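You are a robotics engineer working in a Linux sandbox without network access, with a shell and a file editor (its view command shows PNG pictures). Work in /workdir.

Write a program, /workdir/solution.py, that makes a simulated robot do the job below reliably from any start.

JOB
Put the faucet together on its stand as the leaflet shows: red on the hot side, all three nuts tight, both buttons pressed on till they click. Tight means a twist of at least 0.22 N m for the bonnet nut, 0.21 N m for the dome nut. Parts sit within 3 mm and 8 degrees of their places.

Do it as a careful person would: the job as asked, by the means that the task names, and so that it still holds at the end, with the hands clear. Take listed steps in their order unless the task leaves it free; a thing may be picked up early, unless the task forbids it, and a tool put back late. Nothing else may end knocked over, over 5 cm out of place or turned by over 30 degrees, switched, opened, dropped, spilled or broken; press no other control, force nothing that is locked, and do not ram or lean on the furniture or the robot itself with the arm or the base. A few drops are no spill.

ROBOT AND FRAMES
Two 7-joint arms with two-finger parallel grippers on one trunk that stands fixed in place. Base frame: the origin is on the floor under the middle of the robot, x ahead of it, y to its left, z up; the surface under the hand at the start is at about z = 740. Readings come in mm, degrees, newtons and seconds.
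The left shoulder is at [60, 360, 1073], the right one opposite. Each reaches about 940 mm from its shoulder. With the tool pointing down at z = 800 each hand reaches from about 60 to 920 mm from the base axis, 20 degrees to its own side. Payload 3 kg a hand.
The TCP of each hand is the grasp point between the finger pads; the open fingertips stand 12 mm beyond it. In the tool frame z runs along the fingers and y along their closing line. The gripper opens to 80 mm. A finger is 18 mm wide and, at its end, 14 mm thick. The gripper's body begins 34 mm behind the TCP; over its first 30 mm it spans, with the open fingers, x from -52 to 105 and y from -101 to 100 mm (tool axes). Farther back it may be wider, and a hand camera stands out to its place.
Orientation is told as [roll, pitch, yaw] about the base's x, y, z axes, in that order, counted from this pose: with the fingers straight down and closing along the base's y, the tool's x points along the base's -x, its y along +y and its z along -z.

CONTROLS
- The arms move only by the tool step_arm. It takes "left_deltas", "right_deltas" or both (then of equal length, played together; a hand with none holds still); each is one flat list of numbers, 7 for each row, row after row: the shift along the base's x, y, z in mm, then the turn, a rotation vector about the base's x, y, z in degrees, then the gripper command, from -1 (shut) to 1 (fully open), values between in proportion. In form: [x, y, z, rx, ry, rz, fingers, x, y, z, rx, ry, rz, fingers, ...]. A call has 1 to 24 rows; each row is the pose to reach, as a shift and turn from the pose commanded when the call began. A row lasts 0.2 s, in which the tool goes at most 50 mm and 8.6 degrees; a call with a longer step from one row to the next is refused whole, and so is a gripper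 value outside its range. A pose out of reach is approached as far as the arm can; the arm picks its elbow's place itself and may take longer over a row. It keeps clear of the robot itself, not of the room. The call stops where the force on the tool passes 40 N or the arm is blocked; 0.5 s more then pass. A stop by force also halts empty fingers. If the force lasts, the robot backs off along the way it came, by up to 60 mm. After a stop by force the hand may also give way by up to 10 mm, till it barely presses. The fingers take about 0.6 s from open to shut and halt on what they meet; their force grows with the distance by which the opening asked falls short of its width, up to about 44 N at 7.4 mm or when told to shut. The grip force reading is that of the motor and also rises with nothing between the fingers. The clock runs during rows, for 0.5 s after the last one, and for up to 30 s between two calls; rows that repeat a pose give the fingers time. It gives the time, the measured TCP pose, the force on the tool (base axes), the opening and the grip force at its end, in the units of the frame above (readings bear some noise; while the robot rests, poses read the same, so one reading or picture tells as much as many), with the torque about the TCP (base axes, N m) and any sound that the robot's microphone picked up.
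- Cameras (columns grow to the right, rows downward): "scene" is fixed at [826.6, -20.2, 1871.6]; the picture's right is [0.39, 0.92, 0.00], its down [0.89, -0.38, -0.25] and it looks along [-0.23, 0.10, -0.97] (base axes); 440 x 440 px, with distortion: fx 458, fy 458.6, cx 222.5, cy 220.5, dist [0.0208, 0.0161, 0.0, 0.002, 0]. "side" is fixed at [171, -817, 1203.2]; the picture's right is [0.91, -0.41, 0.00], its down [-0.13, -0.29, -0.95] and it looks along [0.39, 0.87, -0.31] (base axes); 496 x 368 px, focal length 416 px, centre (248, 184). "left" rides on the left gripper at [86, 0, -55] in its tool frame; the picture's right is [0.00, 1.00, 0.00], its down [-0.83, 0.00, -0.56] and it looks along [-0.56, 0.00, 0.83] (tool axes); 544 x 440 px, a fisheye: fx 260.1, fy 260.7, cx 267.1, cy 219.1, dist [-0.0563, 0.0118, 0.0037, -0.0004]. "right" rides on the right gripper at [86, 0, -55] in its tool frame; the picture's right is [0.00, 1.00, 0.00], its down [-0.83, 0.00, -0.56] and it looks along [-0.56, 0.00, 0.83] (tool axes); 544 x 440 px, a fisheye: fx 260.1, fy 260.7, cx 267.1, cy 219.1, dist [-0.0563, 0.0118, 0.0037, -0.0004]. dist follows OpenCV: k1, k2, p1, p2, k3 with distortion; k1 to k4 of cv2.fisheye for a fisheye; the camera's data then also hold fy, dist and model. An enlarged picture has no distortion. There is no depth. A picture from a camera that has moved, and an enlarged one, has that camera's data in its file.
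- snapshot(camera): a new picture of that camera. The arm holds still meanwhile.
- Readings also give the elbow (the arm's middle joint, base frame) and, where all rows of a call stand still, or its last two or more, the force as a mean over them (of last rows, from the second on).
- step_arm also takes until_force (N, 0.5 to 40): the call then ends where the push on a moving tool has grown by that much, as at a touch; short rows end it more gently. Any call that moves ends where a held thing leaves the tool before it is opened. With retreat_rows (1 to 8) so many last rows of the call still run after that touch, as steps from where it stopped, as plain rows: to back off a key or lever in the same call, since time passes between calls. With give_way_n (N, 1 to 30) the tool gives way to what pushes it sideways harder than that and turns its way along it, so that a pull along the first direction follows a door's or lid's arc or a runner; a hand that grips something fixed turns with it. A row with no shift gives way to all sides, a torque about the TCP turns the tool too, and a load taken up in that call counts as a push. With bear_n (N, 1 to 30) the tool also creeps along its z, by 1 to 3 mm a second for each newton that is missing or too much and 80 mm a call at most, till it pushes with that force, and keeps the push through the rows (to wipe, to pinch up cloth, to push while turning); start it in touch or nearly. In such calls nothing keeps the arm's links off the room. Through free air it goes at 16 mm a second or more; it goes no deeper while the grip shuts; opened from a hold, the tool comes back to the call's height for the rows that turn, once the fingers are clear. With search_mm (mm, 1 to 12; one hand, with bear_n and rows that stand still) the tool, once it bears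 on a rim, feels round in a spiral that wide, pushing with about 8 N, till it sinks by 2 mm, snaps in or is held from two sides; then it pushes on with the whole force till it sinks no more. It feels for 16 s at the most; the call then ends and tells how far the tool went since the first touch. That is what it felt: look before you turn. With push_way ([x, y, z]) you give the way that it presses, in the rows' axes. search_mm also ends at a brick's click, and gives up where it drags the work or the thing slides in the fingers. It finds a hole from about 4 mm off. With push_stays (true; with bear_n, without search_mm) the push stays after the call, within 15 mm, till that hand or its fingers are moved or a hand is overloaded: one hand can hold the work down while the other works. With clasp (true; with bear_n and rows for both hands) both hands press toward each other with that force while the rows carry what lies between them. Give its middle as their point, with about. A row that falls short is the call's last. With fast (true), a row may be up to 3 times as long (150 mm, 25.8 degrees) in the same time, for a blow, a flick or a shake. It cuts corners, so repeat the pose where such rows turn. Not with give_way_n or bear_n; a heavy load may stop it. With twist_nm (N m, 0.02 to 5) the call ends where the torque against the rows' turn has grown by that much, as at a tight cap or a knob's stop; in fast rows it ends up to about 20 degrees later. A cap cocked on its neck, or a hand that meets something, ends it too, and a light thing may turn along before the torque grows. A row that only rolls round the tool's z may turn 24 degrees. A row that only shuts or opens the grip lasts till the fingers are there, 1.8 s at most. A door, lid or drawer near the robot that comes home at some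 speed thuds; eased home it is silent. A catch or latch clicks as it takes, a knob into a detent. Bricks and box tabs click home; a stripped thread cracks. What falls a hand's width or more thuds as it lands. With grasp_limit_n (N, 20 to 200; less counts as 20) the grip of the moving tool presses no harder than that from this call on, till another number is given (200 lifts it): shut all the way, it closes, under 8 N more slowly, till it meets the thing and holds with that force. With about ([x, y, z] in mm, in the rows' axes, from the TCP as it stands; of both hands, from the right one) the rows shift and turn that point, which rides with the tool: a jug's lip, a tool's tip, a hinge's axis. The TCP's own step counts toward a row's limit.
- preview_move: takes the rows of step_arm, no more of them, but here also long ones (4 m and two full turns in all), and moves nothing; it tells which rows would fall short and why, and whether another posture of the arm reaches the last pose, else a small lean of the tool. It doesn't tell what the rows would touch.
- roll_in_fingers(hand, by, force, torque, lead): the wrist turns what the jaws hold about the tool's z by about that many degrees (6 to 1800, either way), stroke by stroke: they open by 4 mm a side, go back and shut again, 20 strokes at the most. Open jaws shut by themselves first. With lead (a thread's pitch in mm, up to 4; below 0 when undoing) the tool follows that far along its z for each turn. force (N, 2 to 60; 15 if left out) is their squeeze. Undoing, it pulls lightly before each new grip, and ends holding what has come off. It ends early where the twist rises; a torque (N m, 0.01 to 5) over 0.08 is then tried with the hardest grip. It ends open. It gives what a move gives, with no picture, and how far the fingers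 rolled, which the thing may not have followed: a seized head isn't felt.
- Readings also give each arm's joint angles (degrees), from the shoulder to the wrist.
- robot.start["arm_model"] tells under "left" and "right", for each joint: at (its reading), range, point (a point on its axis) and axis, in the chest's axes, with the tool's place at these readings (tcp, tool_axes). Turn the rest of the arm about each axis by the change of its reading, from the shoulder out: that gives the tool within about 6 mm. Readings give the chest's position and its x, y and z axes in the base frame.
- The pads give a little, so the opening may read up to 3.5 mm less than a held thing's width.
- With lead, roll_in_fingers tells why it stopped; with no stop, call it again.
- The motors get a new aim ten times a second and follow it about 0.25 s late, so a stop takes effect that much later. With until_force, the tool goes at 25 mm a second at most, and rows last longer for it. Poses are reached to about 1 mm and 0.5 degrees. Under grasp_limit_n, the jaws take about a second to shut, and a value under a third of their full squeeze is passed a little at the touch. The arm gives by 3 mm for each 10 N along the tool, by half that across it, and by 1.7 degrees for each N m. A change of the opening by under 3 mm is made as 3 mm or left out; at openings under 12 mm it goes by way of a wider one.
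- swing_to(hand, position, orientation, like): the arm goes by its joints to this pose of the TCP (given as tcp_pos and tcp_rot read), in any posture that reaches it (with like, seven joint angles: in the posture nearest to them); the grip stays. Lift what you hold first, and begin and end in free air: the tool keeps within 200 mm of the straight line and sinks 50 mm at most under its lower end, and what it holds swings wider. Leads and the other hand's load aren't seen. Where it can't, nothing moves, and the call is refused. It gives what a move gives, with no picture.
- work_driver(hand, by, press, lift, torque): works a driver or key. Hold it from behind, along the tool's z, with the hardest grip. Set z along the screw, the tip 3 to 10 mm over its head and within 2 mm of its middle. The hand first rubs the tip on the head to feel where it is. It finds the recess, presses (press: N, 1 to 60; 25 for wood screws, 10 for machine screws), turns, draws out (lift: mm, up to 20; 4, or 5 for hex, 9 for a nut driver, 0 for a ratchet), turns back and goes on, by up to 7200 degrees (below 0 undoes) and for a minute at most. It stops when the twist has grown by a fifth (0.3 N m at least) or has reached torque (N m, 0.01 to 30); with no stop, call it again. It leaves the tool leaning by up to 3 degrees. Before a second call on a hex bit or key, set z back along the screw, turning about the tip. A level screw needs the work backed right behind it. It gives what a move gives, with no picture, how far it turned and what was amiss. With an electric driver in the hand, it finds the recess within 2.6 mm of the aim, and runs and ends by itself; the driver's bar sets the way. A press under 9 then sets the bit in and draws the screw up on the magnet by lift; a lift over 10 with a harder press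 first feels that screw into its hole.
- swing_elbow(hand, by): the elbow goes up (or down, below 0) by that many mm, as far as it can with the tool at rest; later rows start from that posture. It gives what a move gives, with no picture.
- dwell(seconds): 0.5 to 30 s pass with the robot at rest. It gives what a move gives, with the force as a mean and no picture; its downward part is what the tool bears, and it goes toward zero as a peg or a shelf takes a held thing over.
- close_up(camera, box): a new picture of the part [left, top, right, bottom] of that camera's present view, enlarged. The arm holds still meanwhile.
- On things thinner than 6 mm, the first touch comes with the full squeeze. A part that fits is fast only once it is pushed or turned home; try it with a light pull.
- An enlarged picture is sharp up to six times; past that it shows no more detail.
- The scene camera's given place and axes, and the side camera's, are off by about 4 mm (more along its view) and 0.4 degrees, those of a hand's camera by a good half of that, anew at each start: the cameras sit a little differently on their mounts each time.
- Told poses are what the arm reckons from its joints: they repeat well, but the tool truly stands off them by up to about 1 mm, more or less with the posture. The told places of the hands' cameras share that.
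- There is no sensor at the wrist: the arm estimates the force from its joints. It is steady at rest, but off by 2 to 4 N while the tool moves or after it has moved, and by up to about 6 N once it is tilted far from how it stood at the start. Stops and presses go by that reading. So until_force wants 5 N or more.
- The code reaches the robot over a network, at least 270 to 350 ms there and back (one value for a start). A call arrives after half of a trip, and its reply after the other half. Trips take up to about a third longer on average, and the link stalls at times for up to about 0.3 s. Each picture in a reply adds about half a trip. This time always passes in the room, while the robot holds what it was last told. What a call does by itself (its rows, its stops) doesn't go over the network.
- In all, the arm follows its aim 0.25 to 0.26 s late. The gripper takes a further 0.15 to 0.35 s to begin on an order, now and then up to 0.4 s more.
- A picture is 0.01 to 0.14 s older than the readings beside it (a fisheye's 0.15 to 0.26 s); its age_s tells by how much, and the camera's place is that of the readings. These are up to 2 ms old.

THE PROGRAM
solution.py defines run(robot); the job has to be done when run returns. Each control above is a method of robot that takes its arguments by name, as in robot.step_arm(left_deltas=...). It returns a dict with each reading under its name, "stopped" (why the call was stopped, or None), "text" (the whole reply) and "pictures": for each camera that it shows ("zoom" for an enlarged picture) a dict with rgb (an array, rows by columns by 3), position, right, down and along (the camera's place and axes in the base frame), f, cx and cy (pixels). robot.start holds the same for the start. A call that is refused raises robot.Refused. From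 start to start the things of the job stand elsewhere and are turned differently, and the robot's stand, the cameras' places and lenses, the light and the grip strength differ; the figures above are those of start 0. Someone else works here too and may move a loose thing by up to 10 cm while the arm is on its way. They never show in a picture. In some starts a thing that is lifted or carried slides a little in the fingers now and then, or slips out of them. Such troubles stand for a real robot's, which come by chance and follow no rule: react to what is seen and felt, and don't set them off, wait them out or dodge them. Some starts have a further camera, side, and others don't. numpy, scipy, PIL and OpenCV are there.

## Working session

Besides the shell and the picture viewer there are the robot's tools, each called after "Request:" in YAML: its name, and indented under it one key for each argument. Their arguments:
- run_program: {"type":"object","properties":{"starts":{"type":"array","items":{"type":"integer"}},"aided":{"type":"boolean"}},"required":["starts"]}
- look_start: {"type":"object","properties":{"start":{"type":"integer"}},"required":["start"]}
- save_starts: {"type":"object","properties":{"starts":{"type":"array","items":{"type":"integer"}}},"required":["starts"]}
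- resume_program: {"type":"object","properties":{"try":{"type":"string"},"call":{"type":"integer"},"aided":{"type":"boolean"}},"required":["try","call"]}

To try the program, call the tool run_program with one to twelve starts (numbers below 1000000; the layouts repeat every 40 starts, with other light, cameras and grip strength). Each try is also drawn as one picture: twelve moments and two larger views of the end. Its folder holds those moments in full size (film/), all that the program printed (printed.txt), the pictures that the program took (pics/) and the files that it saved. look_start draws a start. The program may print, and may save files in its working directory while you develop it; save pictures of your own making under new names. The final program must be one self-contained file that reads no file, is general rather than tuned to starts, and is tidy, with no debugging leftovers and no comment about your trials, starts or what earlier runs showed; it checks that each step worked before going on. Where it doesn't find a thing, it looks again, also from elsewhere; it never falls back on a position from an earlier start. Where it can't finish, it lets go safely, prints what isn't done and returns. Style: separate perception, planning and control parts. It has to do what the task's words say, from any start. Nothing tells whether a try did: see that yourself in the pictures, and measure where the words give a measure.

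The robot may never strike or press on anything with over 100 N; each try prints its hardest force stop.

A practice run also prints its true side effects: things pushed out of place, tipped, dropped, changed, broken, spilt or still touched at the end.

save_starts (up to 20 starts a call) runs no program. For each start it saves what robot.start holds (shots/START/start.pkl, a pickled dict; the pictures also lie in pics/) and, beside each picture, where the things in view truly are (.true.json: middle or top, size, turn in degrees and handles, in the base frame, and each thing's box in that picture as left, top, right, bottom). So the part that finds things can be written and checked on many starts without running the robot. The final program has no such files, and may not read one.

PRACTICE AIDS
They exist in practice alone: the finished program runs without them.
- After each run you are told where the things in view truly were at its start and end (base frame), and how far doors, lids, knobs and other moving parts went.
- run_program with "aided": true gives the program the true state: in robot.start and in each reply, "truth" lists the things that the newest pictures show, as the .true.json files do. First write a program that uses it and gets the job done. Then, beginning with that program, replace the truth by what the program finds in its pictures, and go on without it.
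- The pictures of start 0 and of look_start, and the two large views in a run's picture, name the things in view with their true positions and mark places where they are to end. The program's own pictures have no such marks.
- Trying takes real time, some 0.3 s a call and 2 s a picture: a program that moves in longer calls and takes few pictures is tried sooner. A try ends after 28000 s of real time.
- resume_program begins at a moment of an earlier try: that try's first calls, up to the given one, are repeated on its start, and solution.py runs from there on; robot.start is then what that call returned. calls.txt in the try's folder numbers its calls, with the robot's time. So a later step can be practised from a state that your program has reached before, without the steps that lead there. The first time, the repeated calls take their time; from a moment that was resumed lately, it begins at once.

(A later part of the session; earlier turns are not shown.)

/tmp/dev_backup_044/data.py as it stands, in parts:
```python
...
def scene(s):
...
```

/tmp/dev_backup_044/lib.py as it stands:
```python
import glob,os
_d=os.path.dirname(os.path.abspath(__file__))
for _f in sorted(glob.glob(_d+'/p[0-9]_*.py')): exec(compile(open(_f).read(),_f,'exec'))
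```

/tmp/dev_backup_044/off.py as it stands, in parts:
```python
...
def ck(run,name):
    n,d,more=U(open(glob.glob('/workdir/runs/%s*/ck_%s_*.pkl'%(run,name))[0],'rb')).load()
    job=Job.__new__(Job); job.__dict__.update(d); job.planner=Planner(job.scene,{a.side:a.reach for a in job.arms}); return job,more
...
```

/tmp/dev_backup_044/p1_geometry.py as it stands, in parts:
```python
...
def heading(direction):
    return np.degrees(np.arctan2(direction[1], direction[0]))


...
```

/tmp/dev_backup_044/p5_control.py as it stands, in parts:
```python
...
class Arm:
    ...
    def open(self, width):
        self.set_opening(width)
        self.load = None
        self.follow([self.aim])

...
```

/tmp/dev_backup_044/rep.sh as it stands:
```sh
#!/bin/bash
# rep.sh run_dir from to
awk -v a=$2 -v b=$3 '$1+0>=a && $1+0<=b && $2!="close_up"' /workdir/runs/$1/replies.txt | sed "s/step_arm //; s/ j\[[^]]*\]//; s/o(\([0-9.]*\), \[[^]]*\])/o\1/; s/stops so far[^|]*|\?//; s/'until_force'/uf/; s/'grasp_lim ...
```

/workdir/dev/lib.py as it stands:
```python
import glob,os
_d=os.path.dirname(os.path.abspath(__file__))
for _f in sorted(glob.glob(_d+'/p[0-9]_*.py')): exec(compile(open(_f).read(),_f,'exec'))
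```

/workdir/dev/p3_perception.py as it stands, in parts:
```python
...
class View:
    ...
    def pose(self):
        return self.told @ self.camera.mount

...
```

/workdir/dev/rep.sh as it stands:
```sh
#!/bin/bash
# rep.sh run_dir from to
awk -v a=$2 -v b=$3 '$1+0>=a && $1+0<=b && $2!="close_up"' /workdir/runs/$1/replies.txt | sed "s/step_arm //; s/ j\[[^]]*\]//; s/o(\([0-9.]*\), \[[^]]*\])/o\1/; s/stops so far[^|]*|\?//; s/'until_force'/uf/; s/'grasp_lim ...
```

Request:
run_program:
  starts: [7,9,16,0,10,11,12,13]
  aided: true

```text
start 7: the program ran to its end; ended at 1899 s after 1129 calls; force stops 1, the hardest at 40 N; side effects: none; picture: runs/045_start7/film.png
truly, at the start (base frame, mm): deck gasket middle [574.0, 246.0, 759.0], turned -109.0 degrees; deck plate middle [474.0, 294.0, 756.0], turned 2.0 degrees; valve seat middle [369.0, -50.0, 745.0], turned -39.0 degrees; red cartridge middle [735.0, 21.0, 770.0], turned 150.0 degrees; trim sleeve middle [752.0, -298.0, 755.0], turned -70.0 degrees; faucet handle middle [831.0, -482.0, 752.0], turned -21.0 degrees; valve seat middle [424.0, -94.0, 745.0], turned 157.0 degrees; blue cartridge middle [803.0, 69.0, 770.0], turned 7.0 degrees; trim sleeve middle [816.0, -385.0, 755.0], turned -48.0 degrees; faucet handle middle [783.0, -65.0, 752.0], turned -71.0 degrees; faucet spout middle [559.0, -365.0, 753.0], turned -112.0 degrees; lift rod middle [782.0, -181.0, 810.0], turned -86.0 degrees; bonnet nut middle [827.0, 214.0, 748.0], turned 96.0 degrees; red index button middle [460.0, -262.0, 745.0], turned -19.0 degrees; bonnet nut middle [749.0, 296.0, 748.0], turned 26.0 degrees; blue index button middle [531.0, -232.0, 745.0], turned -55.0 degrees
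truly, at the end (base frame, mm): deck gasket middle [629.0, -1.0, 791.0], turned -90.0 degrees; deck plate middle [629.0, 0.0, 800.0], turned -90.0 degrees; valve seat middle [624.0, 51.0, 799.0], turned -69.0 degrees; red cartridge middle [626.0, 51.0, 833.0], turned 131.0 degrees; trim sleeve middle [626.0, 51.0, 818.0], turned -55.0 degrees; faucet handle middle [625.0, -51.0, 845.0], turned 1.0 degrees; valve seat middle [625.0, -52.0, 799.0], turned 141.0 degrees; blue cartridge middle [625.0, -50.0, 833.0], turned -24.0 degrees; trim sleeve middle [625.0, -51.0, 818.0], turned -3.0 degrees; faucet handle middle [626.0, 51.0, 845.0], turned -45.0 degrees; faucet spout middle [582.0, 0.0, 839.0], turned -91.0 degrees; lift rod middle [649.0, -2.0, 836.0], turned -53.0 degrees; bonnet nut middle [625.0, -51.0, 820.0], turned 54.0 degrees; red index button middle [626.0, 51.0, 864.0], turned 11.0 degrees; bonnet nut middle [625.0, 51.0, 820.0], turned -16.0 degrees; blue index button middle [625.0, -50.0, 864.0], turned -56.0 degrees
                                                                                                                                                                                                                                                                                                                                                                                                                                                                                                                                                                                                                                                                                                                                                                                                                                                                                                                                                                                                                                                                                                                                                                                                                                                                                                                                                                                                 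                                                                                                                                                                                                                                                                                                                                                                                                                                                                                                                                                                                                                                                                                                                                                                                                                                                                                                                                                                                                                                                                                                                                                                           
UNDONE [] clock 1899.2

start 9: the program ran to its end; ended at 1832 s after 1058 calls; force stops 0; side effects: none; picture: runs/045_start9/film.png
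truly, at the start (base frame, mm): deck gasket middle [612.0, 186.0, 759.0], turned -88.0 degrees; deck plate middle [679.0, 36.0, 750.0], turned 4.0 degrees; valve seat middle [845.0, -43.0, 745.0], turned 88.0 degrees; red cartridge middle [798.0, -8.0, 770.0], turned 85.0 degrees; trim sleeve middle [448.0, -417.0, 755.0], turned -1.0 degrees; faucet handle middle [809.0, -104.0, 752.0], turned 70.0 degrees; valve seat middle [721.0, -21.0, 745.0], turned -151.0 degrees; blue cartridge middle [551.0, 196.0, 770.0], turned 125.0 degrees; trim sleeve middle [824.0, -522.0, 755.0], turned 123.0 degrees; faucet handle middle [462.0, -201.0, 752.0], turned 97.0 degrees; faucet spout middle [443.0, -31.0, 753.0], turned 6.0 degrees; lift rod middle [702.0, -322.0, 810.0], turned -71.0 degrees; bonnet nut middle [436.0, 135.0, 748.0], turned 130.0 degrees; red index button middle [685.0, -560.0, 745.0], turned 175.0 degrees; bonnet nut middle [717.0, -172.0, 748.0], turned -17.0 degrees; blue index button middle [849.0, -356.0, 745.0], turned -50.0 degrees
truly, at the end (base frame, mm): deck gasket middle [629.0, -101.0, 791.0], turned -90.0 degrees; deck plate middle [629.0, -100.0, 800.0], turned -90.0 degrees; valve seat middle [625.0, -152.0, 799.0], turned 116.0 degrees; red cartridge middle [625.0, -48.0, 833.0], turned 86.0 degrees; trim sleeve middle [625.0, -49.0, 818.0], turned 29.0 degrees; faucet handle middle [625.0, -151.0, 845.0], turned 66.0 degrees; valve seat middle [625.0, -49.0, 799.0], turned 92.0 degrees; blue cartridge middle [625.0, -151.0, 833.0], turned 93.0 degrees; trim sleeve middle [626.0, -151.0, 818.0], turned -176.0 degrees; faucet handle middle [625.0, -49.0, 845.0], turned 90.0 degrees; faucet spout middle [582.0, -99.0, 839.0], turned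 -91.0 degrees; lift rod middle [649.0, -100.0, 836.0], turned -121.0 degrees; bonnet nut middle [625.0, -49.0, 820.0], turned 116.0 degrees; red index button middle [625.0, -48.0, 864.0], turned -153.0 degrees; bonnet nut middle [625.0, -151.0, 820.0], turned -107.0 degrees; blue index button middle [625.0, -151.0, 864.0], turned -37.0 degrees
                                                                                                                                                                                                                                                                                                                                                                                                                                                                                                                                                                                                                                                                                                                                                                                                                                                                                                                                                                                                                                                                                                                                                                                                                                                                                                                                                                                                                                                                                                                                                                                                                                                                                                                                                                                                                                                                                                                                                                                                                                                                                                                                     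                                                                                                                                                                                                                                                                                                                                                                                                                                       
UNDONE [] clock 1831.7

start 16: the program ran to its end; ended at 1570 s after 894 calls; force stops 0; side effects: none; picture: runs/045_start16/film.png
truly, at the start (base frame, mm): deck gasket middle [675.0, 331.0, 759.0], turned -87.0 degrees; deck plate middle [918.0, 368.0, 747.0], turned -95.0 degrees; valve seat middle [803.0, 56.0, 745.0], turned 59.0 degrees; red cartridge middle [581.0, 416.0, 770.0], turned -113.0 degrees; trim sleeve middle [640.0, -244.0, 755.0], turned 2.0 degrees; faucet handle middle [574.0, -195.0, 752.0], turned -92.0 degrees; valve seat middle [494.0, -9.0, 745.0], turned 179.0 degrees; blue cartridge middle [769.0, 454.0, 770.0], turned -80.0 degrees; trim sleeve middle [881.0, 23.0, 755.0], turned -23.0 degrees; faucet handle middle [740.0, -350.0, 752.0], turned 123.0 degrees; faucet spout middle [784.0, 154.0, 753.0], turned -160.0 degrees; lift rod middle [881.0, -163.0, 810.0], turned -106.0 degrees; bonnet nut middle [451.0, 236.0, 748.0], turned 16.0 degrees; red index button middle [576.0, -91.0, 745.0], turned 132.0 degrees; bonnet nut middle [589.0, 196.0, 748.0], turned -93.0 degrees; blue index button middle [877.0, -234.0, 745.0], turned 145.0 degrees
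truly, at the end (base frame, mm): deck gasket middle [678.0, 51.0, 791.0], turned -90.0 degrees; deck plate middle [679.0, 50.0, 800.0], turned -90.0 degrees; valve seat middle [675.0, -2.0, 799.0], turned 45.0 degrees; red cartridge middle [676.0, 101.0, 833.0], turned -128.0 degrees; trim sleeve middle [676.0, 101.0, 818.0], turned 4.0 degrees; faucet handle middle [574.0, -195.0, 752.0], turned -92.0 degrees; valve seat middle [675.0, 101.0, 799.0], turned -158.0 degrees; blue cartridge middle [675.0, -1.0, 833.0], turned -144.0 degrees; trim sleeve middle [881.0, 23.0, 755.0], turned -23.0 degrees; faucet handle middle [740.0, -350.0, 752.0], turned 123.0 degrees; faucet spout middle [632.0, 51.0, 839.0], turned -91.0 degrees; lift rod middle [881.0, -163.0, 810.0], turned -106.0 degrees; bonnet nut middle [675.0, 101.0, 820.0], turned -18.0 degrees; red index button middle [576.0, -91.0, 745.0], turned 132.0 degrees; bonnet nut middle [675.0, -1.0, 820.0], turned -102.0 degrees; blue index button middle [449.0, 0.0, 745.0], turned 176.0 degrees
                                                                                                                                                                                                                                                                                                                                                                                                                                                                                                                                                                                                                                                                                                                                                                                                                                                                                                                                                                                                                                                                                                                                                                                                                                                                                                                                                                                    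                                                                                                                                                                                                                                                                                                                                                                                                                                                                                                                                                                                                                                                                                                                                                                                                                                                                                                                                                                                                                                                                                                                        
UNDONE ['the trim sleeve on the cold side', 'the handle on the hot side'] clock 1570.2

start 0: the program ran to its end; ended at 1925 s after 1083 calls; force stops 0; side effects: none; picture: runs/045_start0/film.png
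truly, at the start (base frame, mm): deck gasket middle [729.0, 328.0, 759.0], turned -94.0 degrees; deck plate middle [539.0, 391.0, 747.0], turned 46.0 degrees; valve seat middle [673.0, 426.0, 745.0], turned 22.0 degrees; red cartridge middle [468.0, 116.0, 770.0], turned -121.0 degrees; trim sleeve middle [666.0, -260.0, 755.0], turned 88.0 degrees; faucet handle middle [392.0, -95.0, 752.0], turned -36.0 degrees; valve seat middle [560.0, 262.0, 745.0], turned 29.0 degrees; blue cartridge middle [645.0, -94.0, 770.0], turned 158.0 degrees; trim sleeve middle [747.0, -335.0, 755.0], turned 8.0 degrees; faucet handle middle [585.0, -205.0, 752.0], turned 114.0 degrees; faucet spout middle [720.0, 98.0, 753.0], turned 54.0 degrees; lift rod middle [815.0, -111.0, 810.0], turned -61.0 degrees; bonnet nut middle [387.0, 250.0, 748.0], turned -113.0 degrees; red index button middle [513.0, 84.0, 745.0], turned 154.0 degrees; bonnet nut middle [830.0, 103.0, 748.0], turned -7.0 degrees; blue index button middle [443.0, 40.0, 745.0], turned 124.0 degrees
truly, at the end (base frame, mm): deck gasket middle [629.0, 51.0, 791.0], turned -90.0 degrees; deck plate middle [628.0, 50.0, 800.0], turned -90.0 degrees; valve seat middle [625.0, -2.0, 799.0], turned 6.0 degrees; red cartridge middle [625.0, 100.0, 833.0], turned -108.0 degrees; trim sleeve middle [626.0, 101.0, 818.0], turned 87.0 degrees; faucet handle middle [625.0, 100.0, 845.0], turned -31.0 degrees; valve seat middle [624.0, 101.0, 799.0], turned 23.0 degrees; blue cartridge middle [625.0, -1.0, 833.0], turned 168.0 degrees; trim sleeve middle [624.0, 0.0, 818.0], turned 53.0 degrees; faucet handle middle [625.0, -1.0, 845.0], turned 150.0 degrees; faucet spout middle [582.0, 50.0, 839.0], turned -91.0 degrees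; lift rod middle [645.0, 49.0, 836.0], turned -104.0 degrees; bonnet nut middle [625.0, 101.0, 820.0], turned -140.0 degrees; red index button middle [625.0, 100.0, 864.0], turned 79.0 degrees; bonnet nut middle [625.0, -1.0, 819.0], turned -54.0 degrees; blue index button middle [625.0, -1.0, 864.0], turned 168.0 degrees
                                                                                                                                                                                                                                                                                                                                                                                                                                                                                                                                                                                                                                                                                                                                                                                                                                                                                                                                                                                                                                                                                                                                                                                                                                                                                                                                                                                                                                                                                                                                                                                                                                                                                                                                                                                                                                                                                                                                                                                                                                                                                                                                                           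                                                                                                                                                                                                                                                                                                                                                                                                                 
UNDONE [] clock 1924.8

start 10: the program ran to its end; ended at 1053 s after 509 calls; force stops 0; side effects: none; picture: runs/045_start10/film.png
truly, at the start (base frame, mm): deck gasket middle [742.0, 356.0, 759.0], turned -88.0 degrees; deck plate middle [629.0, 345.0, 750.0], turned 16.0 degrees; valve seat middle [773.0, -33.0, 745.0], turned -133.0 degrees; red cartridge middle [905.0, 338.0, 770.0], turned 155.0 degrees; trim sleeve middle [832.0, -41.0, 755.0], turned 110.0 degrees; faucet handle middle [559.0, 43.0, 752.0], turned -148.0 degrees; valve seat middle [666.0, 202.0, 745.0], turned -85.0 degrees; blue cartridge middle [631.0, 244.0, 770.0], turned -148.0 degrees; trim sleeve middle [646.0, -119.0, 755.0], turned -163.0 degrees; faucet handle middle [852.0, -341.0, 752.0], turned 60.0 degrees; faucet spout middle [857.0, 141.0, 753.0], turned 9.0 degrees; lift rod middle [825.0, -150.0, 810.0], turned -63.0 degrees; bonnet nut middle [595.0, 153.0, 748.0], turned 132.0 degrees; red index button middle [588.0, -169.0, 745.0], turned 91.0 degrees; bonnet nut middle [618.0, 443.0, 748.0], turned -166.0 degrees; blue index button middle [766.0, -287.0, 745.0], turned -17.0 degrees
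truly, at the end (base frame, mm): deck gasket middle [679.0, 50.0, 792.0], turned -90.0 degrees; deck plate middle [678.0, 49.0, 800.0], turned -90.0 degrees; valve seat middle [675.0, -1.0, 799.0], turned 147.0 degrees; red cartridge middle [549.0, 51.0, 750.0], turned 65.0 degrees; trim sleeve middle [430.0, 140.0, 755.0], turned 140.0 degrees; faucet handle middle [430.0, -39.0, 752.0], turned -75.0 degrees; valve seat middle [675.0, 101.0, 799.0], turned -69.0 degrees; blue cartridge middle [631.0, 244.0, 770.0], turned -148.0 degrees; trim sleeve middle [646.0, -119.0, 755.0], turned -163.0 degrees; faucet handle middle [852.0, -341.0, 752.0], turned 60.0 degrees; faucet spout middle [432.0, -201.0, 753.0], turned -3.0 degrees; lift rod middle [825.0, -150.0, 810.0], turned -63.0 degrees; bonnet nut middle [595.0, 153.0, 748.0], turned 132.0 degrees; red index button middle [588.0, -169.0, 745.0], turned 91.0 degrees; bonnet nut middle [618.0, 443.0, 748.0], turned -166.0 degrees; blue index button middle [766.0, -287.0, 745.0], turned -17.0 degrees
                                                                                                                                                                                                                                                                                                                                                                                                                                                                                                                                                                                                                                                                                                                                                                                                                                                                                                                                                                                                                                                                                                                                                                                                                                                                                                                                                                               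                                                                                                                                                                                                                                                                                                                                                                                                                                                                                                                                                                                                                                                                                                                                                                                                                                                                                                                                                                                                                                                                                                                            
UNDONE ['the cartridge on the hot side', 'the cartridge on the cold side'] clock 1053.0

start 11: the program ran to its end; ended at 1919 s after 1141 calls; force stops 1, the hardest at 40 N; side effects: none; picture: runs/045_start11/film.png
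truly, at the start (base frame, mm): deck gasket middle [712.0, 277.0, 759.0], turned -85.0 degrees; deck plate middle [840.0, 294.0, 759.0], turned -173.0 degrees; valve seat middle [622.0, 216.0, 745.0], turned -169.0 degrees; red cartridge middle [844.0, 76.0, 770.0], turned 63.0 degrees; trim sleeve middle [611.0, -243.0, 755.0], turned 157.0 degrees; faucet handle middle [717.0, -275.0, 752.0], turned 170.0 degrees; valve seat middle [694.0, 41.0, 745.0], turned -4.0 degrees; blue cartridge middle [482.0, 79.0, 770.0], turned -148.0 degrees; trim sleeve middle [691.0, -475.0, 755.0], turned 9.0 degrees; faucet handle middle [438.0, -138.0, 752.0], turned -177.0 degrees; faucet spout middle [899.0, -422.0, 753.0], turned -84.0 degrees; lift rod middle [819.0, -76.0, 810.0], turned -60.0 degrees; bonnet nut middle [350.0, 142.0, 748.0], turned -103.0 degrees; red index button middle [465.0, -313.0, 745.0], turned -164.0 degrees; bonnet nut middle [545.0, 7.0, 748.0], turned -92.0 degrees; blue index button middle [810.0, -301.0, 745.0], turned 100.0 degrees
truly, at the end (base frame, mm): deck gasket middle [629.0, 0.0, 791.0], turned -90.0 degrees; deck plate middle [629.0, 0.0, 800.0], turned -90.0 degrees; valve seat middle [625.0, 51.0, 799.0], turned 178.0 degrees; red cartridge middle [626.0, 51.0, 833.0], turned 32.0 degrees; trim sleeve middle [626.0, 51.0, 818.0], turned 157.0 degrees; faucet handle middle [625.0, -51.0, 845.0], turned -179.0 degrees; valve seat middle [624.0, -51.0, 799.0], turned 53.0 degrees; blue cartridge middle [626.0, -51.0, 833.0], turned -166.0 degrees; trim sleeve middle [625.0, -52.0, 818.0], turned 70.0 degrees; faucet handle middle [626.0, 51.0, 845.0], turned -165.0 degrees; faucet spout middle [582.0, 0.0, 839.0], turned -91.0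 degrees; lift rod middle [793.0, -17.0, 752.0], turned 0.0 degrees; bonnet nut middle [625.0, 51.0, 820.0], turned -107.0 degrees; red index button middle [626.0, 51.0, 864.0], turned -119.0 degrees; bonnet nut middle [625.0, -51.0, 819.0], turned -8.0 degrees; blue index button middle [626.0, -51.0, 864.0], turned 116.0 degrees
                                                                                                                                                                                                                                                                                                                                                                                                                                                                                                                                                                                                                                                                                                                                                                                                                                                                                                                                                                                                                                                                                                                                                                                                                                                                                                                                                                                                                                                                                                                                                                                                                                                                                                                                                                                                                                                                                                                                                                                                                                                                                                                                                    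                                                                                                                                                                                                                                                                                                                                                                                                                        
UNDONE [] clock 1919.0

start 12: the program ran to its end; ended at 1149 s after 635 calls; force stops 0; side effects: none; picture: runs/045_start12/film.png
truly, at the start (base frame, mm): deck gasket middle [705.0, 332.0, 759.0], turned -83.0 degrees; deck plate middle [585.0, 388.0, 747.0], turned 68.0 degrees; valve seat middle [537.0, -76.0, 745.0], turned 75.0 degrees; red cartridge middle [582.0, 15.0, 770.0], turned 47.0 degrees; trim sleeve middle [812.0, 50.0, 755.0], turned 141.0 degrees; faucet handle middle [759.0, -425.0, 752.0], turned -107.0 degrees; valve seat middle [764.0, -30.0, 745.0], turned 150.0 degrees; blue cartridge middle [829.0, 131.0, 770.0], turned 72.0 degrees; trim sleeve middle [613.0, -118.0, 755.0], turned 55.0 degrees; faucet handle middle [920.0, -318.0, 752.0], turned -112.0 degrees; faucet spout middle [483.0, -226.0, 753.0], turned 173.0 degrees; lift rod middle [864.0, -155.0, 810.0], turned -105.0 degrees; bonnet nut middle [503.0, 97.0, 748.0], turned -7.0 degrees; red index button middle [745.0, -321.0, 745.0], turned -51.0 degrees; bonnet nut middle [665.0, 205.0, 748.0], turned 124.0 degrees; blue index button middle [688.0, -298.0, 745.0], turned -127.0 degrees
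truly, at the end (base frame, mm): deck gasket middle [679.0, 51.0, 791.0], turned -90.0 degrees; deck plate middle [679.0, 50.0, 800.0], turned -90.0 degrees; valve seat middle [675.0, 101.0, 799.0], turned 160.0 degrees; red cartridge middle [675.0, 102.0, 833.0], turned 19.0 degrees; trim sleeve middle [395.0, -3.0, 755.0], turned 55.0 degrees; faucet handle middle [759.0, -425.0, 752.0], turned -107.0 degrees; valve seat middle [675.0, -1.0, 799.0], turned -118.0 degrees; blue cartridge middle [463.0, 70.0, 750.0], turned -14.0 degrees; trim sleeve middle [613.0, -118.0, 755.0], turned 55.0 degrees; faucet handle middle [450.0, -102.0, 752.0], turned -60.0 degrees; faucet spout middle [483.0, -226.0, 753.0], turned 173.0 degrees; lift rod middle [864.0, -155.0, 810.0], turned -105.0 degrees; bonnet nut middle [503.0, 97.0, 748.0], turned -7.0 degrees; red index button middle [745.0, -321.0, 745.0], turned -51.0 degrees; bonnet nut middle [665.0, 205.0, 748.0], turned 124.0 degrees; blue index button middle [688.0, -298.0, 745.0], turned -127.0 degrees
                                                                                                                                                                                                                                                                                                                                                                                                                                                                                                                                                                                                                                                                                                                                                                                                                                                                                                                                                                                                                                                                                                                                                                                                                                                                                                                                                                               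                                                                                                                                                                                                                                                                                                                                                                                                                                                                                                                                                                                                                                                                                                                                                                                                                                                                                                                                                                                                                                                                                                                           
UNDONE ['the cartridge on the cold side', 'the bonnet nut on the hot side'] clock 1148.7

start 13: the program ran to its end; ended at 1784 s after 1034 calls; force stops 1, the hardest at 40 N; side effects: none; picture: runs/045_start13/film.png
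truly, at the start (base frame, mm): deck gasket middle [670.0, 125.0, 759.0], turned -81.0 degrees; deck plate middle [730.0, -38.0, 747.0], turned -74.0 degrees; valve seat middle [494.0, 3.0, 745.0], turned 81.0 degrees; red cartridge middle [433.0, 103.0, 770.0], turned 34.0 degrees; trim sleeve middle [793.0, -334.0, 755.0], turned -174.0 degrees; faucet handle middle [755.0, -206.0, 752.0], turned 94.0 degrees; valve seat middle [868.0, 135.0, 745.0], turned -148.0 degrees; blue cartridge middle [503.0, -63.0, 770.0], turned -136.0 degrees; trim sleeve middle [655.0, -453.0, 755.0], turned 32.0 degrees; faucet handle middle [833.0, -179.0, 752.0], turned -135.0 degrees; faucet spout middle [509.0, -531.0, 753.0], turned -61.0 degrees; lift rod middle [724.0, -371.0, 810.0], turned -107.0 degrees; bonnet nut middle [574.0, 291.0, 748.0], turned -84.0 degrees; red index button middle [428.0, -135.0, 745.0], turned 0.0 degrees; bonnet nut middle [637.0, 276.0, 748.0], turned 111.0 degrees; blue index button middle [533.0, -250.0, 745.0], turned -54.0 degrees
truly, at the end (base frame, mm): deck gasket middle [629.0, -99.0, 791.0], turned -90.0 degrees; deck plate middle [628.0, -99.0, 800.0], turned -90.0 degrees; valve seat middle [625.0, -50.0, 799.0], turned 25.0 degrees; red cartridge middle [625.0, -49.0, 833.0], turned 17.0 degrees; trim sleeve middle [626.0, -150.0, 818.0], turned -144.0 degrees; faucet handle middle [625.0, -49.0, 845.0], turned 121.0 degrees; valve seat middle [626.0, -151.0, 799.0], turned 153.0 degrees; blue cartridge middle [625.0, -151.0, 833.0], turned -155.0 degrees; trim sleeve middle [626.0, -48.0, 818.0], turned 62.0 degrees; faucet handle middle [626.0, -151.0, 845.0], turned -105.0 degrees; faucet spout middle [582.0, -100.0,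 839.0], turned -90.0 degrees; lift rod middle [646.0, -102.0, 836.0], turned -90.0 degrees; bonnet nut middle [625.0, -49.0, 819.0], turned -128.0 degrees; red index button middle [625.0, -49.0, 864.0], turned -15.0 degrees; bonnet nut middle [625.0, -151.0, 820.0], turned 74.0 degrees; blue index button middle [625.0, -151.0, 864.0], turned -54.0 degrees
                                                                                                                                                                                                                                                                                                                                                                                                                                                                                                                                                                                                                                                                                                                                                                                                                                                                                                                                                                                                                                                                                                                                                                                                                                                                                                                                                                                                                                                                                                                                                                                                                                                                                                                                                                                                                                                                                                                                                                                                                                                                                                                         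                                                                                                                                                                                                                                                                                                                                                                                                                                                   
UNDONE [] clock 1783.6
```

```bash
cd /workdir/dev; for s in 10 12 11 16; do echo "=== $s"; grep -a "Trouble:\|Giving\|set down\|heard\|survey\|shut in\|ERR" ../runs/045_start$s/printed.txt | grep -av "heard: snap" | cut -c1-150 | uniq | head -24; done
```

```text
=== 10
[44] survey; missing [] 3
[96] set down at [407.  -99.5 740. ]
[201] shut in red cartridge@[902.4 339.1 740. ] y0.0 t0.0 s0.74 handle@[558.3  43.7 740. ] y30.4 t0.0 s0.66 trim sleeve@[831.5 -39.8 740. ] y0.0 t0.0 
[213] set down at [429.99 -39.99 740.  ]
[232] set down at [530.02 -40.03 740.  ]
[251] set down at [430. 140. 740.]
   [272] heard: thud | stopped in row 7 (left hand): the held thing left the tool; the co
Trouble: the left arm was stopped: stopped in row 7 (left hand): the held thing left the tool; the commanded pose is now the measured one.
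[272] TROUBLE heard: thud | stopped in row 7 (left hand): the held thing left the tool; the commanded pose is now the measured one
[293] survey; missing ['red cartridge'] 3
[293] shut in spout@[895.4 182.1 752. ] y8.7 t86.8 s0.53
[306] set down at [ 471.93 -168.    755.83]
[331] survey; missing ['red cartridge'] 3
Trouble: no hand can take the red cartridge.
[351] survey; missing ['red cartridge'] 3
[351] shut in
[369] survey; missing ['red cartridge'] 3
Trouble: no hand can take the red cartridge.
Trouble: the left arm fell short of a pose.
[399] survey; missing [] 3
[399] shut in
Trouble: the red cartridge is not where it was.
[410] shut in
Trouble: the fingers missed the red cartridge.
=== 12
[44] survey; missing [] 3
Trouble: the valve seat is not where it was.
[211] set down at [449.82  -0.71 741.2 ]
[213]   in hand valve seat@[450.4  -1.1 801.3] y60.1 t6.9 s0.62 shift [ 0.03 -0.48 -0.11] free 0.69 ERR [ -4.5 -10.6   3.2] tilt 1
Trouble: the valve seat is not where it was.
[294] shut in handle@[ 919.4 -318.1  740. ] y24.2 t0.0 s0.77 blue cartridge@[827.7 129.9 740. ] y0.0 t0.0 s0.63 spout@[ 438.2 -257.9  756.1] y171.8 t9
Trouble: the spout has moved.
[302] shut in handle@[ 919.4 -318.1  740. ] y24.2 t0.0 s0.77 blue cartridge@[827.7 129.9 740. ] y0.0 t0.0 s0.63 trim sleeve@[810.8  49.8 740. ] y-0.0 
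[315] set down at [450.03  -0.02 740.  ]
[333] set down at [ 450. -100.  740.]
   [334] heard: thud | stopped in row 14 (left hand): the held thing left the tool; the c
Trouble: the left arm was stopped: stopped in row 14 (left hand): the held thing left the tool; the commanded pose is now the measured one.
[334] TROUBLE heard: thud | stopped in row 14 (left hand): the held thing left the tool; the commanded pose is now the measured one
[355] survey; missing [] 3
[355] shut in handle@[ 918.6 -318.3  740. ] y25.9 t0.0 s0.76
[367] set down at [449.99 -99.99 740.  ]
Trouble: the blue cartridge is not where it was.
Trouble: the fingers missed the blue cartridge.
[453] survey; missing [] 3
Trouble: the fingers missed the blue cartridge.
[483] survey; missing [] 3
Trouble: the blue cartridge has moved.
Trouble: the fingers missed the blue cartridge.
[534] survey; missing [] 3
=== 11
[44] survey; missing [] 3
[55] set down at [447.15 298.93 740.  ]
[110] set down at [452.35 298.07 740.  ]
[196] set down at [430.   0. 740.]
[198]   in hand valve seat@[430.3   0.5 800.5] y90.1 t0.1 s0.59 shift [-0.11  0.69 -0.75] free 0.69 ERR [1.3 2.4 1.5] tilt 0
[238] shut in red cartridge@[843.9  75.7 740. ] y-0.0 t0.0 s0.75 spout@[ 940.3 -460.7  754.7] y-82.6 t90.0 s0.56
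[251]   in hand red cartridge@[842.9  78.7 772.3] y0.0 t0.1 s0.66 shift [-0.16 -0.02 -1.05] free 0.80 ERR [-1.2  2.7  1.8] tilt 1
[251] set down at [430.02  -0.03 740.  ]
[269] set down at [538.68 219.69 755.83]
[380]   pressed the bonnet nut on the hot side right 4.60 clicks 0 ERR [ 0.4 -0.2 -4.5] tilt 0
[512]   pressed the bonnet nut on the cold side right 4.90 clicks 0 ERR [ 0.2 -0.2 -4.5] tilt 0
[599] shut in
Trouble: the spout has moved.
[606] shut in spout@[543.6 219.4 753.7] y-58.9 t90.2 s0.00
Trouble: the spout has moved.
[614] shut in spout@[544.7 220.6 755.6] y-57.5 t96.4 s0.00
[625] set down at [478.68  99.69 755.83]
Trouble: the spout has moved.
[638] shut in
[1071]   in hand lift rod@[804.3 -86.7 897.9] y29.5 t9.3 s0.52 shift [-0.13  0.87 -0.01] free 0.55 ERR [-7.6 -3.9 -0.8] tilt 2
[1074]   in hand lift rod@[647.8  -0.2 832.3] y30.2 t0.2 s0.54 shift [-0.01 -0.07  0.21] free 0.65 ERR [-5.5 -2.2 -1.7] tilt 11
[1090]   in hand lift rod@[647.3   0.2 831.5] y60.2 t0.2 s0.60 shift [ 0.28  0.42 -0.13] free 0.62 ERR [-3.  -5.  -2.5] tilt 13
[1103]   in hand lift rod@[648.2  -1.7 831.8] y-0.1 t0.1 s0.69 shift [-0.01 -0.55  0.4 ] free 0.66 ERR [-9.1  0.3 -3.2] tilt 18
[1117]   in hand lift rod@[646.1   0.1 832. ] y59.8 t0.4 s0.54 shift [ 0.41  0.12 -0.16] free 0.58 ERR [-4.1 -6.3 -4. ] tilt 17
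=== 16
[44] survey; missing [] 3
[91]   in hand deck plate@[912.7 369.9 740.6] y-5.5 t0.1 s0.59 shift [ 0.02 -0.48  0.03] free 0.63 ERR [-1.8  2.6  0.6] tilt 0
[93]   in hand deck plate@[910.9 369.9 770.9] y-5.7 t0.7 s0.69 shift [-0.01  0.31 -1.35] free 0.69 ERR [-3.5  2.6  0.8] tilt 0
[93] set down at [ 408.93 -157.15  740.45]
[96]   in hand deck plate@[ 408.8 -158.5  799.9] y-59.9 t0.2 s0.63 shift [ 0.03 -0.61  1.09] free 0.67 ERR [1.5 2.5 0.9] tilt 0
[172]   in hand valve seat@[802.1  57.4 773.5] y0.0 t24.4 s0.63 shift [-0.09 -0.31 -0.65] free 0.64 ERR [2.1 1.4 3.1] tilt 0
[172] set down at [450.     0.   743.47]
[174]   in hand valve seat@[450.3  -0.2 802.7] y0.3 t0.1 s0.63 shift [-0.16  0.81  0.88] free 0.69 ERR [0.2 0.8 5.7] tilt 24
[215]   pressed the valve seat on the cold side right 0.50 clicks 0 ERR [ 1.2 -0.4 -4. ] tilt 22
[215] shut in blue button@[ 878.2 -234.5  740. ] y0.0 t0.0 s0.67 trim sleeve@[881.7  22.2 740. ] y0.0 t0.0 s0.53
[227] set down at [450.03   0.02 740.  ]
[247] set down at [ 458.68 -180.31  755.83]
[358]   pressed the bonnet nut on the hot side left 4.60 clicks 0 ERR [ 1.5 -0.4 -4.5] tilt 0
   [469] heard: thud | stopped in row 5 (right hand): the held thing left the tool; the c
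Trouble: the right arm was stopped: stopped in row 5 (right hand): the held thing left the tool; the commanded pose is now the measured one.
[469] TROUBLE heard: thud | stopped in row 5 (right hand): the held thing left the tool; the commanded pose is now the measured one
[489] survey; missing [] 3
[525]   pressed the bonnet nut on the cold side right 5.30 clicks 0 ERR [ 1.3 -0.4 -4.5] tilt 0
[604] shut in spout@[ 455.2 -175.9  755.3] y-62.0 t94.9 s0.63 trim sleeve@[882.9  22.8 740. ] y-0.0 t0.0 s0.55
Trouble: the spout has moved.
[610] shut in trim sleeve@[882.9  22.8 740. ] y-0.0 t0.0 s0.55
Trouble: no hand can take the trim sleeve.
Giving up: 12 tries were not enough.
```

```bash
cd /workdir/runs; grep -a "^\[1\(06\|07\|08\|09\|1[0-4]\)[0-9]*\]\|^   \[11" 045_start11/printed.txt | grep -av drive | cut -c1-170 | sed -n '1,40p'; echo; grep -a "^\[\(16[0-9]\|17[0-9]\)\]" 045_start16/printed.txt | cut -c1-170 | head; echo; grep -a "^\[\(25[5-9]\|26[0-9]\|27[0-2]\)\]" 045_start10/printed.txt | cut -c1-170 | head;  echo; grep -a "^\[\(32[0-9]\|33[0-4]\)\]" 045_start12/printed.txt | cut -c1-170 | head; ls 045_start11/v10[67]*.jpg
```

```text
[107]   gripped 54.50 31.1
[108]   in hand deck plate@[838.  299.1 754.6] y-84.9 t15.7 s0.72 shift [-0.07  0.23  0.12] free 0.78 err [-0.9  0.   1.4] tilt 16
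[110]   in hand deck plate@[837.8 299.3 784.2] y-85.0 t15.4 s0.76 shift [-0.07  0.28  0.06] free 0.77 err [-1.1  0.2  1.1] tilt 16
[110] set down at [452.35 298.07 740.  ]
[113]   in hand deck plate@[452.8 297.7 799.8] y150.2 t0.3 s0.64 shift [0.05 0.16 0.75] free 0.72 err [0.7 0.5 1.8] tilt 0
[1065]   gripped 14.00 31.1
[1067]   in hand lift rod@[821.9 -76.2 752. ] y29.8 t2.0 s0.63 shift [ 0.04 -0.33 -0.03] free 0.43 err [ 0.8  0.3 -0. ] tilt 2
[1071]   in hand lift rod@[804.3 -86.7 897.9] y29.5 t9.3 s0.52 shift [-0.13  0.87 -0.01] free 0.55 ERR [-7.6 -3.9 -0.8] tilt 2
[1074]   in hand lift rod@[647.8  -0.2 832.3] y30.2 t0.2 s0.54 shift [-0.01 -0.07  0.21] free 0.65 ERR [-5.5 -2.2 -1.7] tilt 11
[1079]   aligned 4 [-0.14 -0.14 -0.31] [-0.16  0.09  0.05]
[1087]   sank to -3.71 [0. 0. 0.]
[1090]   in hand lift rod@[647.3   0.2 831.5] y60.2 t0.2 s0.60 shift [ 0.28  0.42 -0.13] free 0.62 ERR [-3.  -5.  -2.5] tilt 13
[1092]   aligned 1 [ 0.1  -0.23  0.35] [ 0.13 -0.13  0.03]
[1100]   sank to -6.15 [1.2 0.  0. ]
[1103]   in hand lift rod@[648.2  -1.7 831.8] y-0.1 t0.1 s0.69 shift [-0.01 -0.55  0.4 ] free 0.66 ERR [-9.1  0.3 -3.2] tilt 18
[1106]   aligned 2 [ 0.04  0.38 -0.02] [-0.21 -0.07 -0.19]
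[1114]   sank to -6.62 [-1.2  0.   0. ]
[1117]   in hand lift rod@[646.1   0.1 832. ] y59.8 t0.4 s0.54 shift [ 0.41  0.12 -0.16] free 0.58 ERR [-4.1 -6.3 -4. ] tilt 17
[1122]   aligned 4 [-0.11  0.47  0.07] [-0.04  0.15  0.  ]
[1135]   sank to -8.33 [0.  1.2 0. ]
[1136]   released at -8.53 clicks 2
[1138] checkpoint step17

[160]   pressed the valve seat on the hot side left -0.30 clicks 0 err [1.4 0.6 0. ] tilt 0
[160] checkpoint step3
[160] pick valve seat@[804.2  56.  740. ] y0.0 t0.0 s0.47 left yaw 180 lean 20 cost 5.03
[169]   gripped 17.60 35.1
[170]   in hand valve seat@[802.   57.6 738.9] y-0.0 t0.0 s0.41 shift [-0.1   0.04  0.28] free 0.61 err [-1.1  1.6 -1.1] tilt 0
[172]   in hand valve seat@[802.1  57.4 773.5] y0.0 t24.4 s0.63 shift [-0.09 -0.31 -0.65] free 0.64 ERR [2.1 1.4 3.1] tilt 0
[172] set down at [450.     0.   743.47]
[174]   in hand valve seat@[450.3  -0.2 802.7] y0.3 t0.1 s0.63 shift [-0.16  0.81  0.88] free 0.69 ERR [0.2 0.8 5.7] tilt 24
[176]     drive [ 0.91 -0.34  7.83] [-0.5 -3.2  0.5]
[178] pick valve seat@[450.   0. 740.] y0.0 t0.0 s0.00 right yaw 90 lean 0 cost 3.93

[256]     drive [0.67 0.11 3.2 ] [-0.5 -1.   6.5]
[259] pick red cartridge@[530. -40. 740.] y-60.0 t0.0 s0.00 left yaw -90 lean 0 cost 1.93
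[269]   gripped 8.00 23.1
[270]   in hand red cartridge@[528.9 -36.2 741.1] y-60.0 t0.0 s0.94 shift [-0.05  0.34 -0.05] free 0.82 err [-0.2 -0.1  0.6] tilt 0
[272] TROUBLE heard: thud | stopped in row 7 (left hand): the held thing left the tool; the commanded pose is now the measured one

[321] pick trim sleeve@[810.8  49.8 740. ] y-0.0 t0.0 s0.43 left yaw 180 lean 24 cost 5.36
[330]   gripped 44.20 23.6
[331]   in hand trim sleeve@[811.8  48.6 740.7] y-0.0 t0.0 s0.91 shift [ 0.04  0.72 -0.28] free 0.90 err [-0.2 -1.4  0.7] tilt 0
[333]   in hand trim sleeve@[811.   48.6 770.1] y-0.0 t0.1 s0.83 shift [-0.08 -0.56  0.3 ] free 0.89 err [ 0.  -0.4  0.1] tilt 0
[333] set down at [ 450. -100.  740.]
[334] TROUBLE heard: thud | stopped in row 14 (left hand): the held thing left the tool; the commanded pose is now the measured one
045_start11/v1067.jpg
045_start11/v1071.jpg
045_start11/v1074.jpg
```

```bash
cd /workdir/runs; cat ../mont.py | head -20; python ../mont.py /tmp/m.png 3 420 045_start16/v170.jpg 045_start16/v172.jpg 045_start16/v174.jpg 045_start11/v1067.jpg 045_start11/v1071.jpg 045_start11/v1074.jpg 2>&1 | tail -1
```

```text
import sys
from PIL import Image
def montage(files,out,cols,scale=1.0):
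    ims=[Image.open(f).convert('RGB') for f in files]
    w=max(i.width for i in ims); h=max(i.height for i in ims)
    rows=(len(ims)+cols-1)//cols
    M=Image.new('RGB',(w*cols,h*rows))
    for k,i in enumerate(ims): M.paste(i,((k%cols)*w,(k//cols)*h))
    if scale!=1: M=M.resize((int(M.width*scale),int(M.height*scale)),Image.LANCZOS)
    M.save(out)
if __name__=='__main__':
    montage(sys.argv[4:],sys.argv[1],int(sys.argv[2]),float(sys.argv[3]))
```

```bash
cd /workdir/runs; rm -f /tmp/m.png; python ../mont.py /tmp/m.png 3 0.8 045_start16/v170.jpg 045_start16/v172.jpg 045_start16/v174.jpg 045_start11/v1067.jpg 045_start11/v1071.jpg 045_start11/v1074.jpg; python -c "
from PIL import Image; print(Image.open('/tmp/m.png').size)"
```

```text
(1305, 870)
```

View /tmp/m.png

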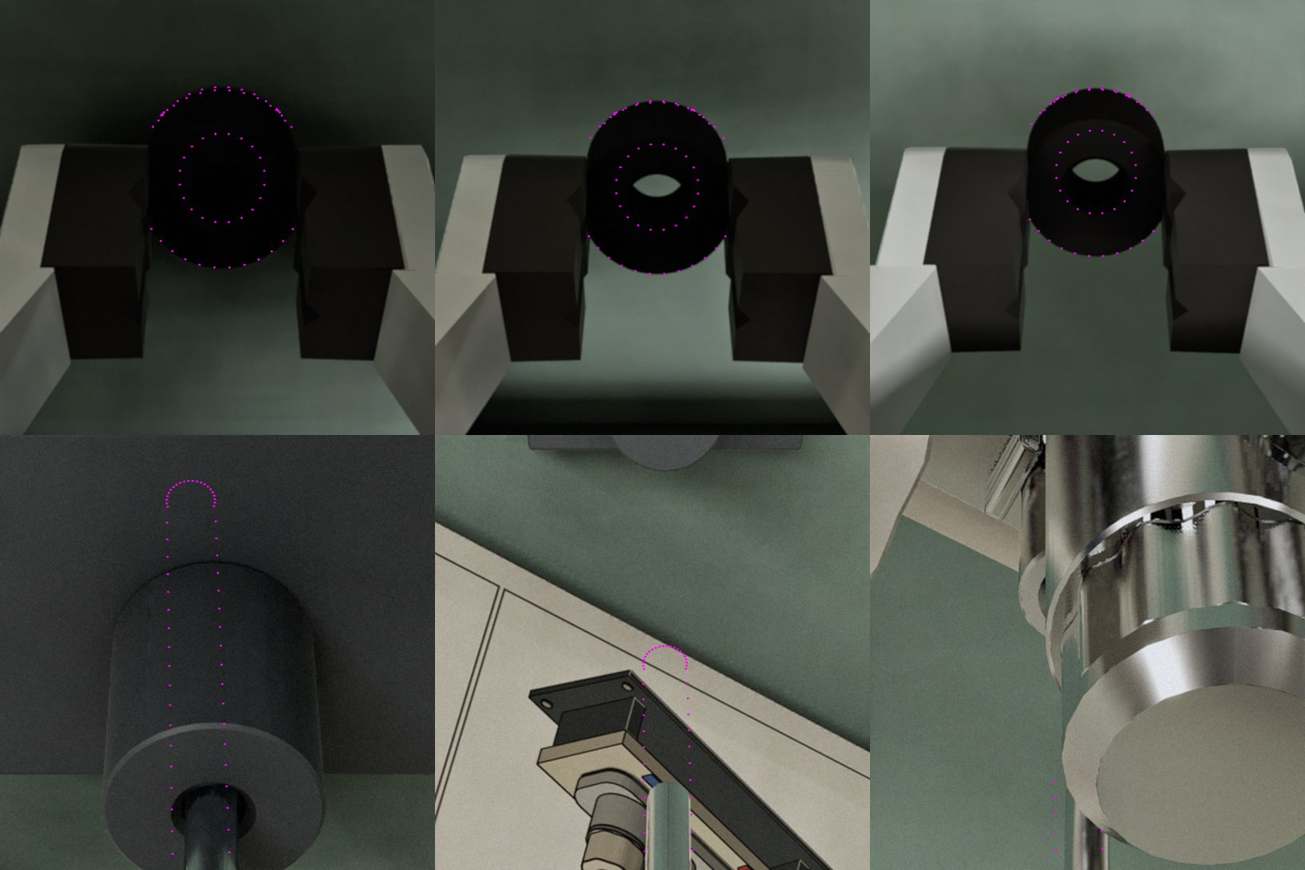

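```bash
cd /workdir/dev; grep -a "^\[10\(5[0-9]\|6[0-5]\)\]" ../runs/045_start11/printed.txt | cut -c1-170 | head -5; ls ../runs/045_start11/pics | tail -22 | tr '\n' ' '; python - <<'EOF'
from off import *
job,_=ck('045_start11','step16')
for t in job.scene.furniture+job.scene.loose: print(t.shape.name,t.position,heading(t.pose[:,0]),t.score)
EOF
grep -a "lift rod" ../runs/045_start11/replies.txt | tail -12 | grep -ao "('lift rod[^)]*)" | head -14; ./rep.sh 045_start11 1058 1075 170 20
```

```text
[1054]     drive [0.93 0.14 4.2 ] [-1.8  1.8 10. ]
[1056]   pressed the button on the cold side right 0.30 clicks 2 err [-0.9 -0.2 -0.5] tilt 0
[1056] checkpoint step16
[1056] pick lift rod@[822.5 -76.7 752. ] y29.7 t0.0 s0.00 right yaw 30 lean 20 cost 4.64
[1065]   gripped 14.00 31.1
934_zoom.json 934_zoom.png 937_zoom.json 937_zoom.png 961_zoom.json 961_zoom.png 962_zoom.json 962_zoom.png 964_zoom.json 964_zoom.png 967_zoom.json 967_zoom.png 969_zoom.json 969_zoom.png 972_zoom.json 972_zoom.png 996_zoom.json 996_zoom.png 997_zoom.json 997_zoom.png 999_zoom.json 999_zoom.png rack [757.25 281.2  740.  ] 4.8843125204362785 0.6773073595525584
leaflet [882.72  -5.84 742.  ] 0.4391127863736996 0.6427919849860481
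rod holder [ 774.73 -103.96  740.  ] 29.748436022858233 0.5287417258265952
lift rod [822.48 -76.67 752.  ] 29.748436022858233 0.0
('lift rod', [819.0, -77.0, 810.0], 2)
('lift rod', [819.0, -77.0, 810.0], 2)
('lift rod', [819.0, -77.0, 956.0], 2)
('lift rod', [819.0, -77.0, 956.0], 2)
('lift rod', [653.0, 2.0, 892.0], 11)
('lift rod', [653.0, 2.0, 892.0], 11)
('lift rod', [650.0, 5.0, 892.0], 13)
('lift rod', [650.0, 5.0, 892.0], 13)
('lift rod', [657.0, -2.0, 893.0], 18)
('lift rod', [657.0, -2.0, 893.0], 18)
('lift rod', [650.0, 6.0, 894.0], 17)
('lift rod', [650.0, 6.0, 894.0], 17)
1060 r rows2 [-0,1.5,-23.8,-0,-0,-0,-0.3] {} -> [820.6,-75.8,889] [0,-20.3,29.8] F[0.3,0.7,1.3] o27 
1062 r rows1 [-0.3,-0.3,-0.3,-0.1,0.2,-0,-0.3] {} -> [820.2,-76.3,888.7] [-0.1,-20.2,29.8] F[-0.5,0.6,-0.7] o27 
1063 r rows7 [0,0,-26.3,-0,0.1,-0,-0.3] {uf: 12} -> [820.6,-76.8,862.1] [0.2,-19.8,29.7] F[-2,3.1,-1.8] o27 
1065 r rows1 [0,0,0,0,0,0,-1] {G} -> [820.6,-76.8,862.3] [0.1,-19.8,29.7] F[-1.9,3,-1.5] o14 
1068 r rows2 [0,0,30,0,0,0,-1] {} -> [820.1,-76.6,892.2] [0.2,-19.8,29.7] F[0.7,0.9,-2.1] o14 
1069 r rows6 [0.1,0.2,116.3,-0,-0.2,-0,-1] {} -> [820.3,-76.5,1007.9] [0.2,-19.7,29.7] F[-1.5,2.2,-1.9] o14 
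1072 r rows8 [-173.4,74,-64.6,5.6,-7.9,0.6,-1] {} -> [646.9,-2.2,944] [1,-29.6,29.8] F[-0.7,3.8,-0.6] o14 
1075 r rows3 [-2.7,-0.9,-8.6,-0.2,1.1,0.4,-1] {} -> [644.7,-3.6,935.3] [1.7,-28.6,30] F[-2,3.2,0.1] o14 
```

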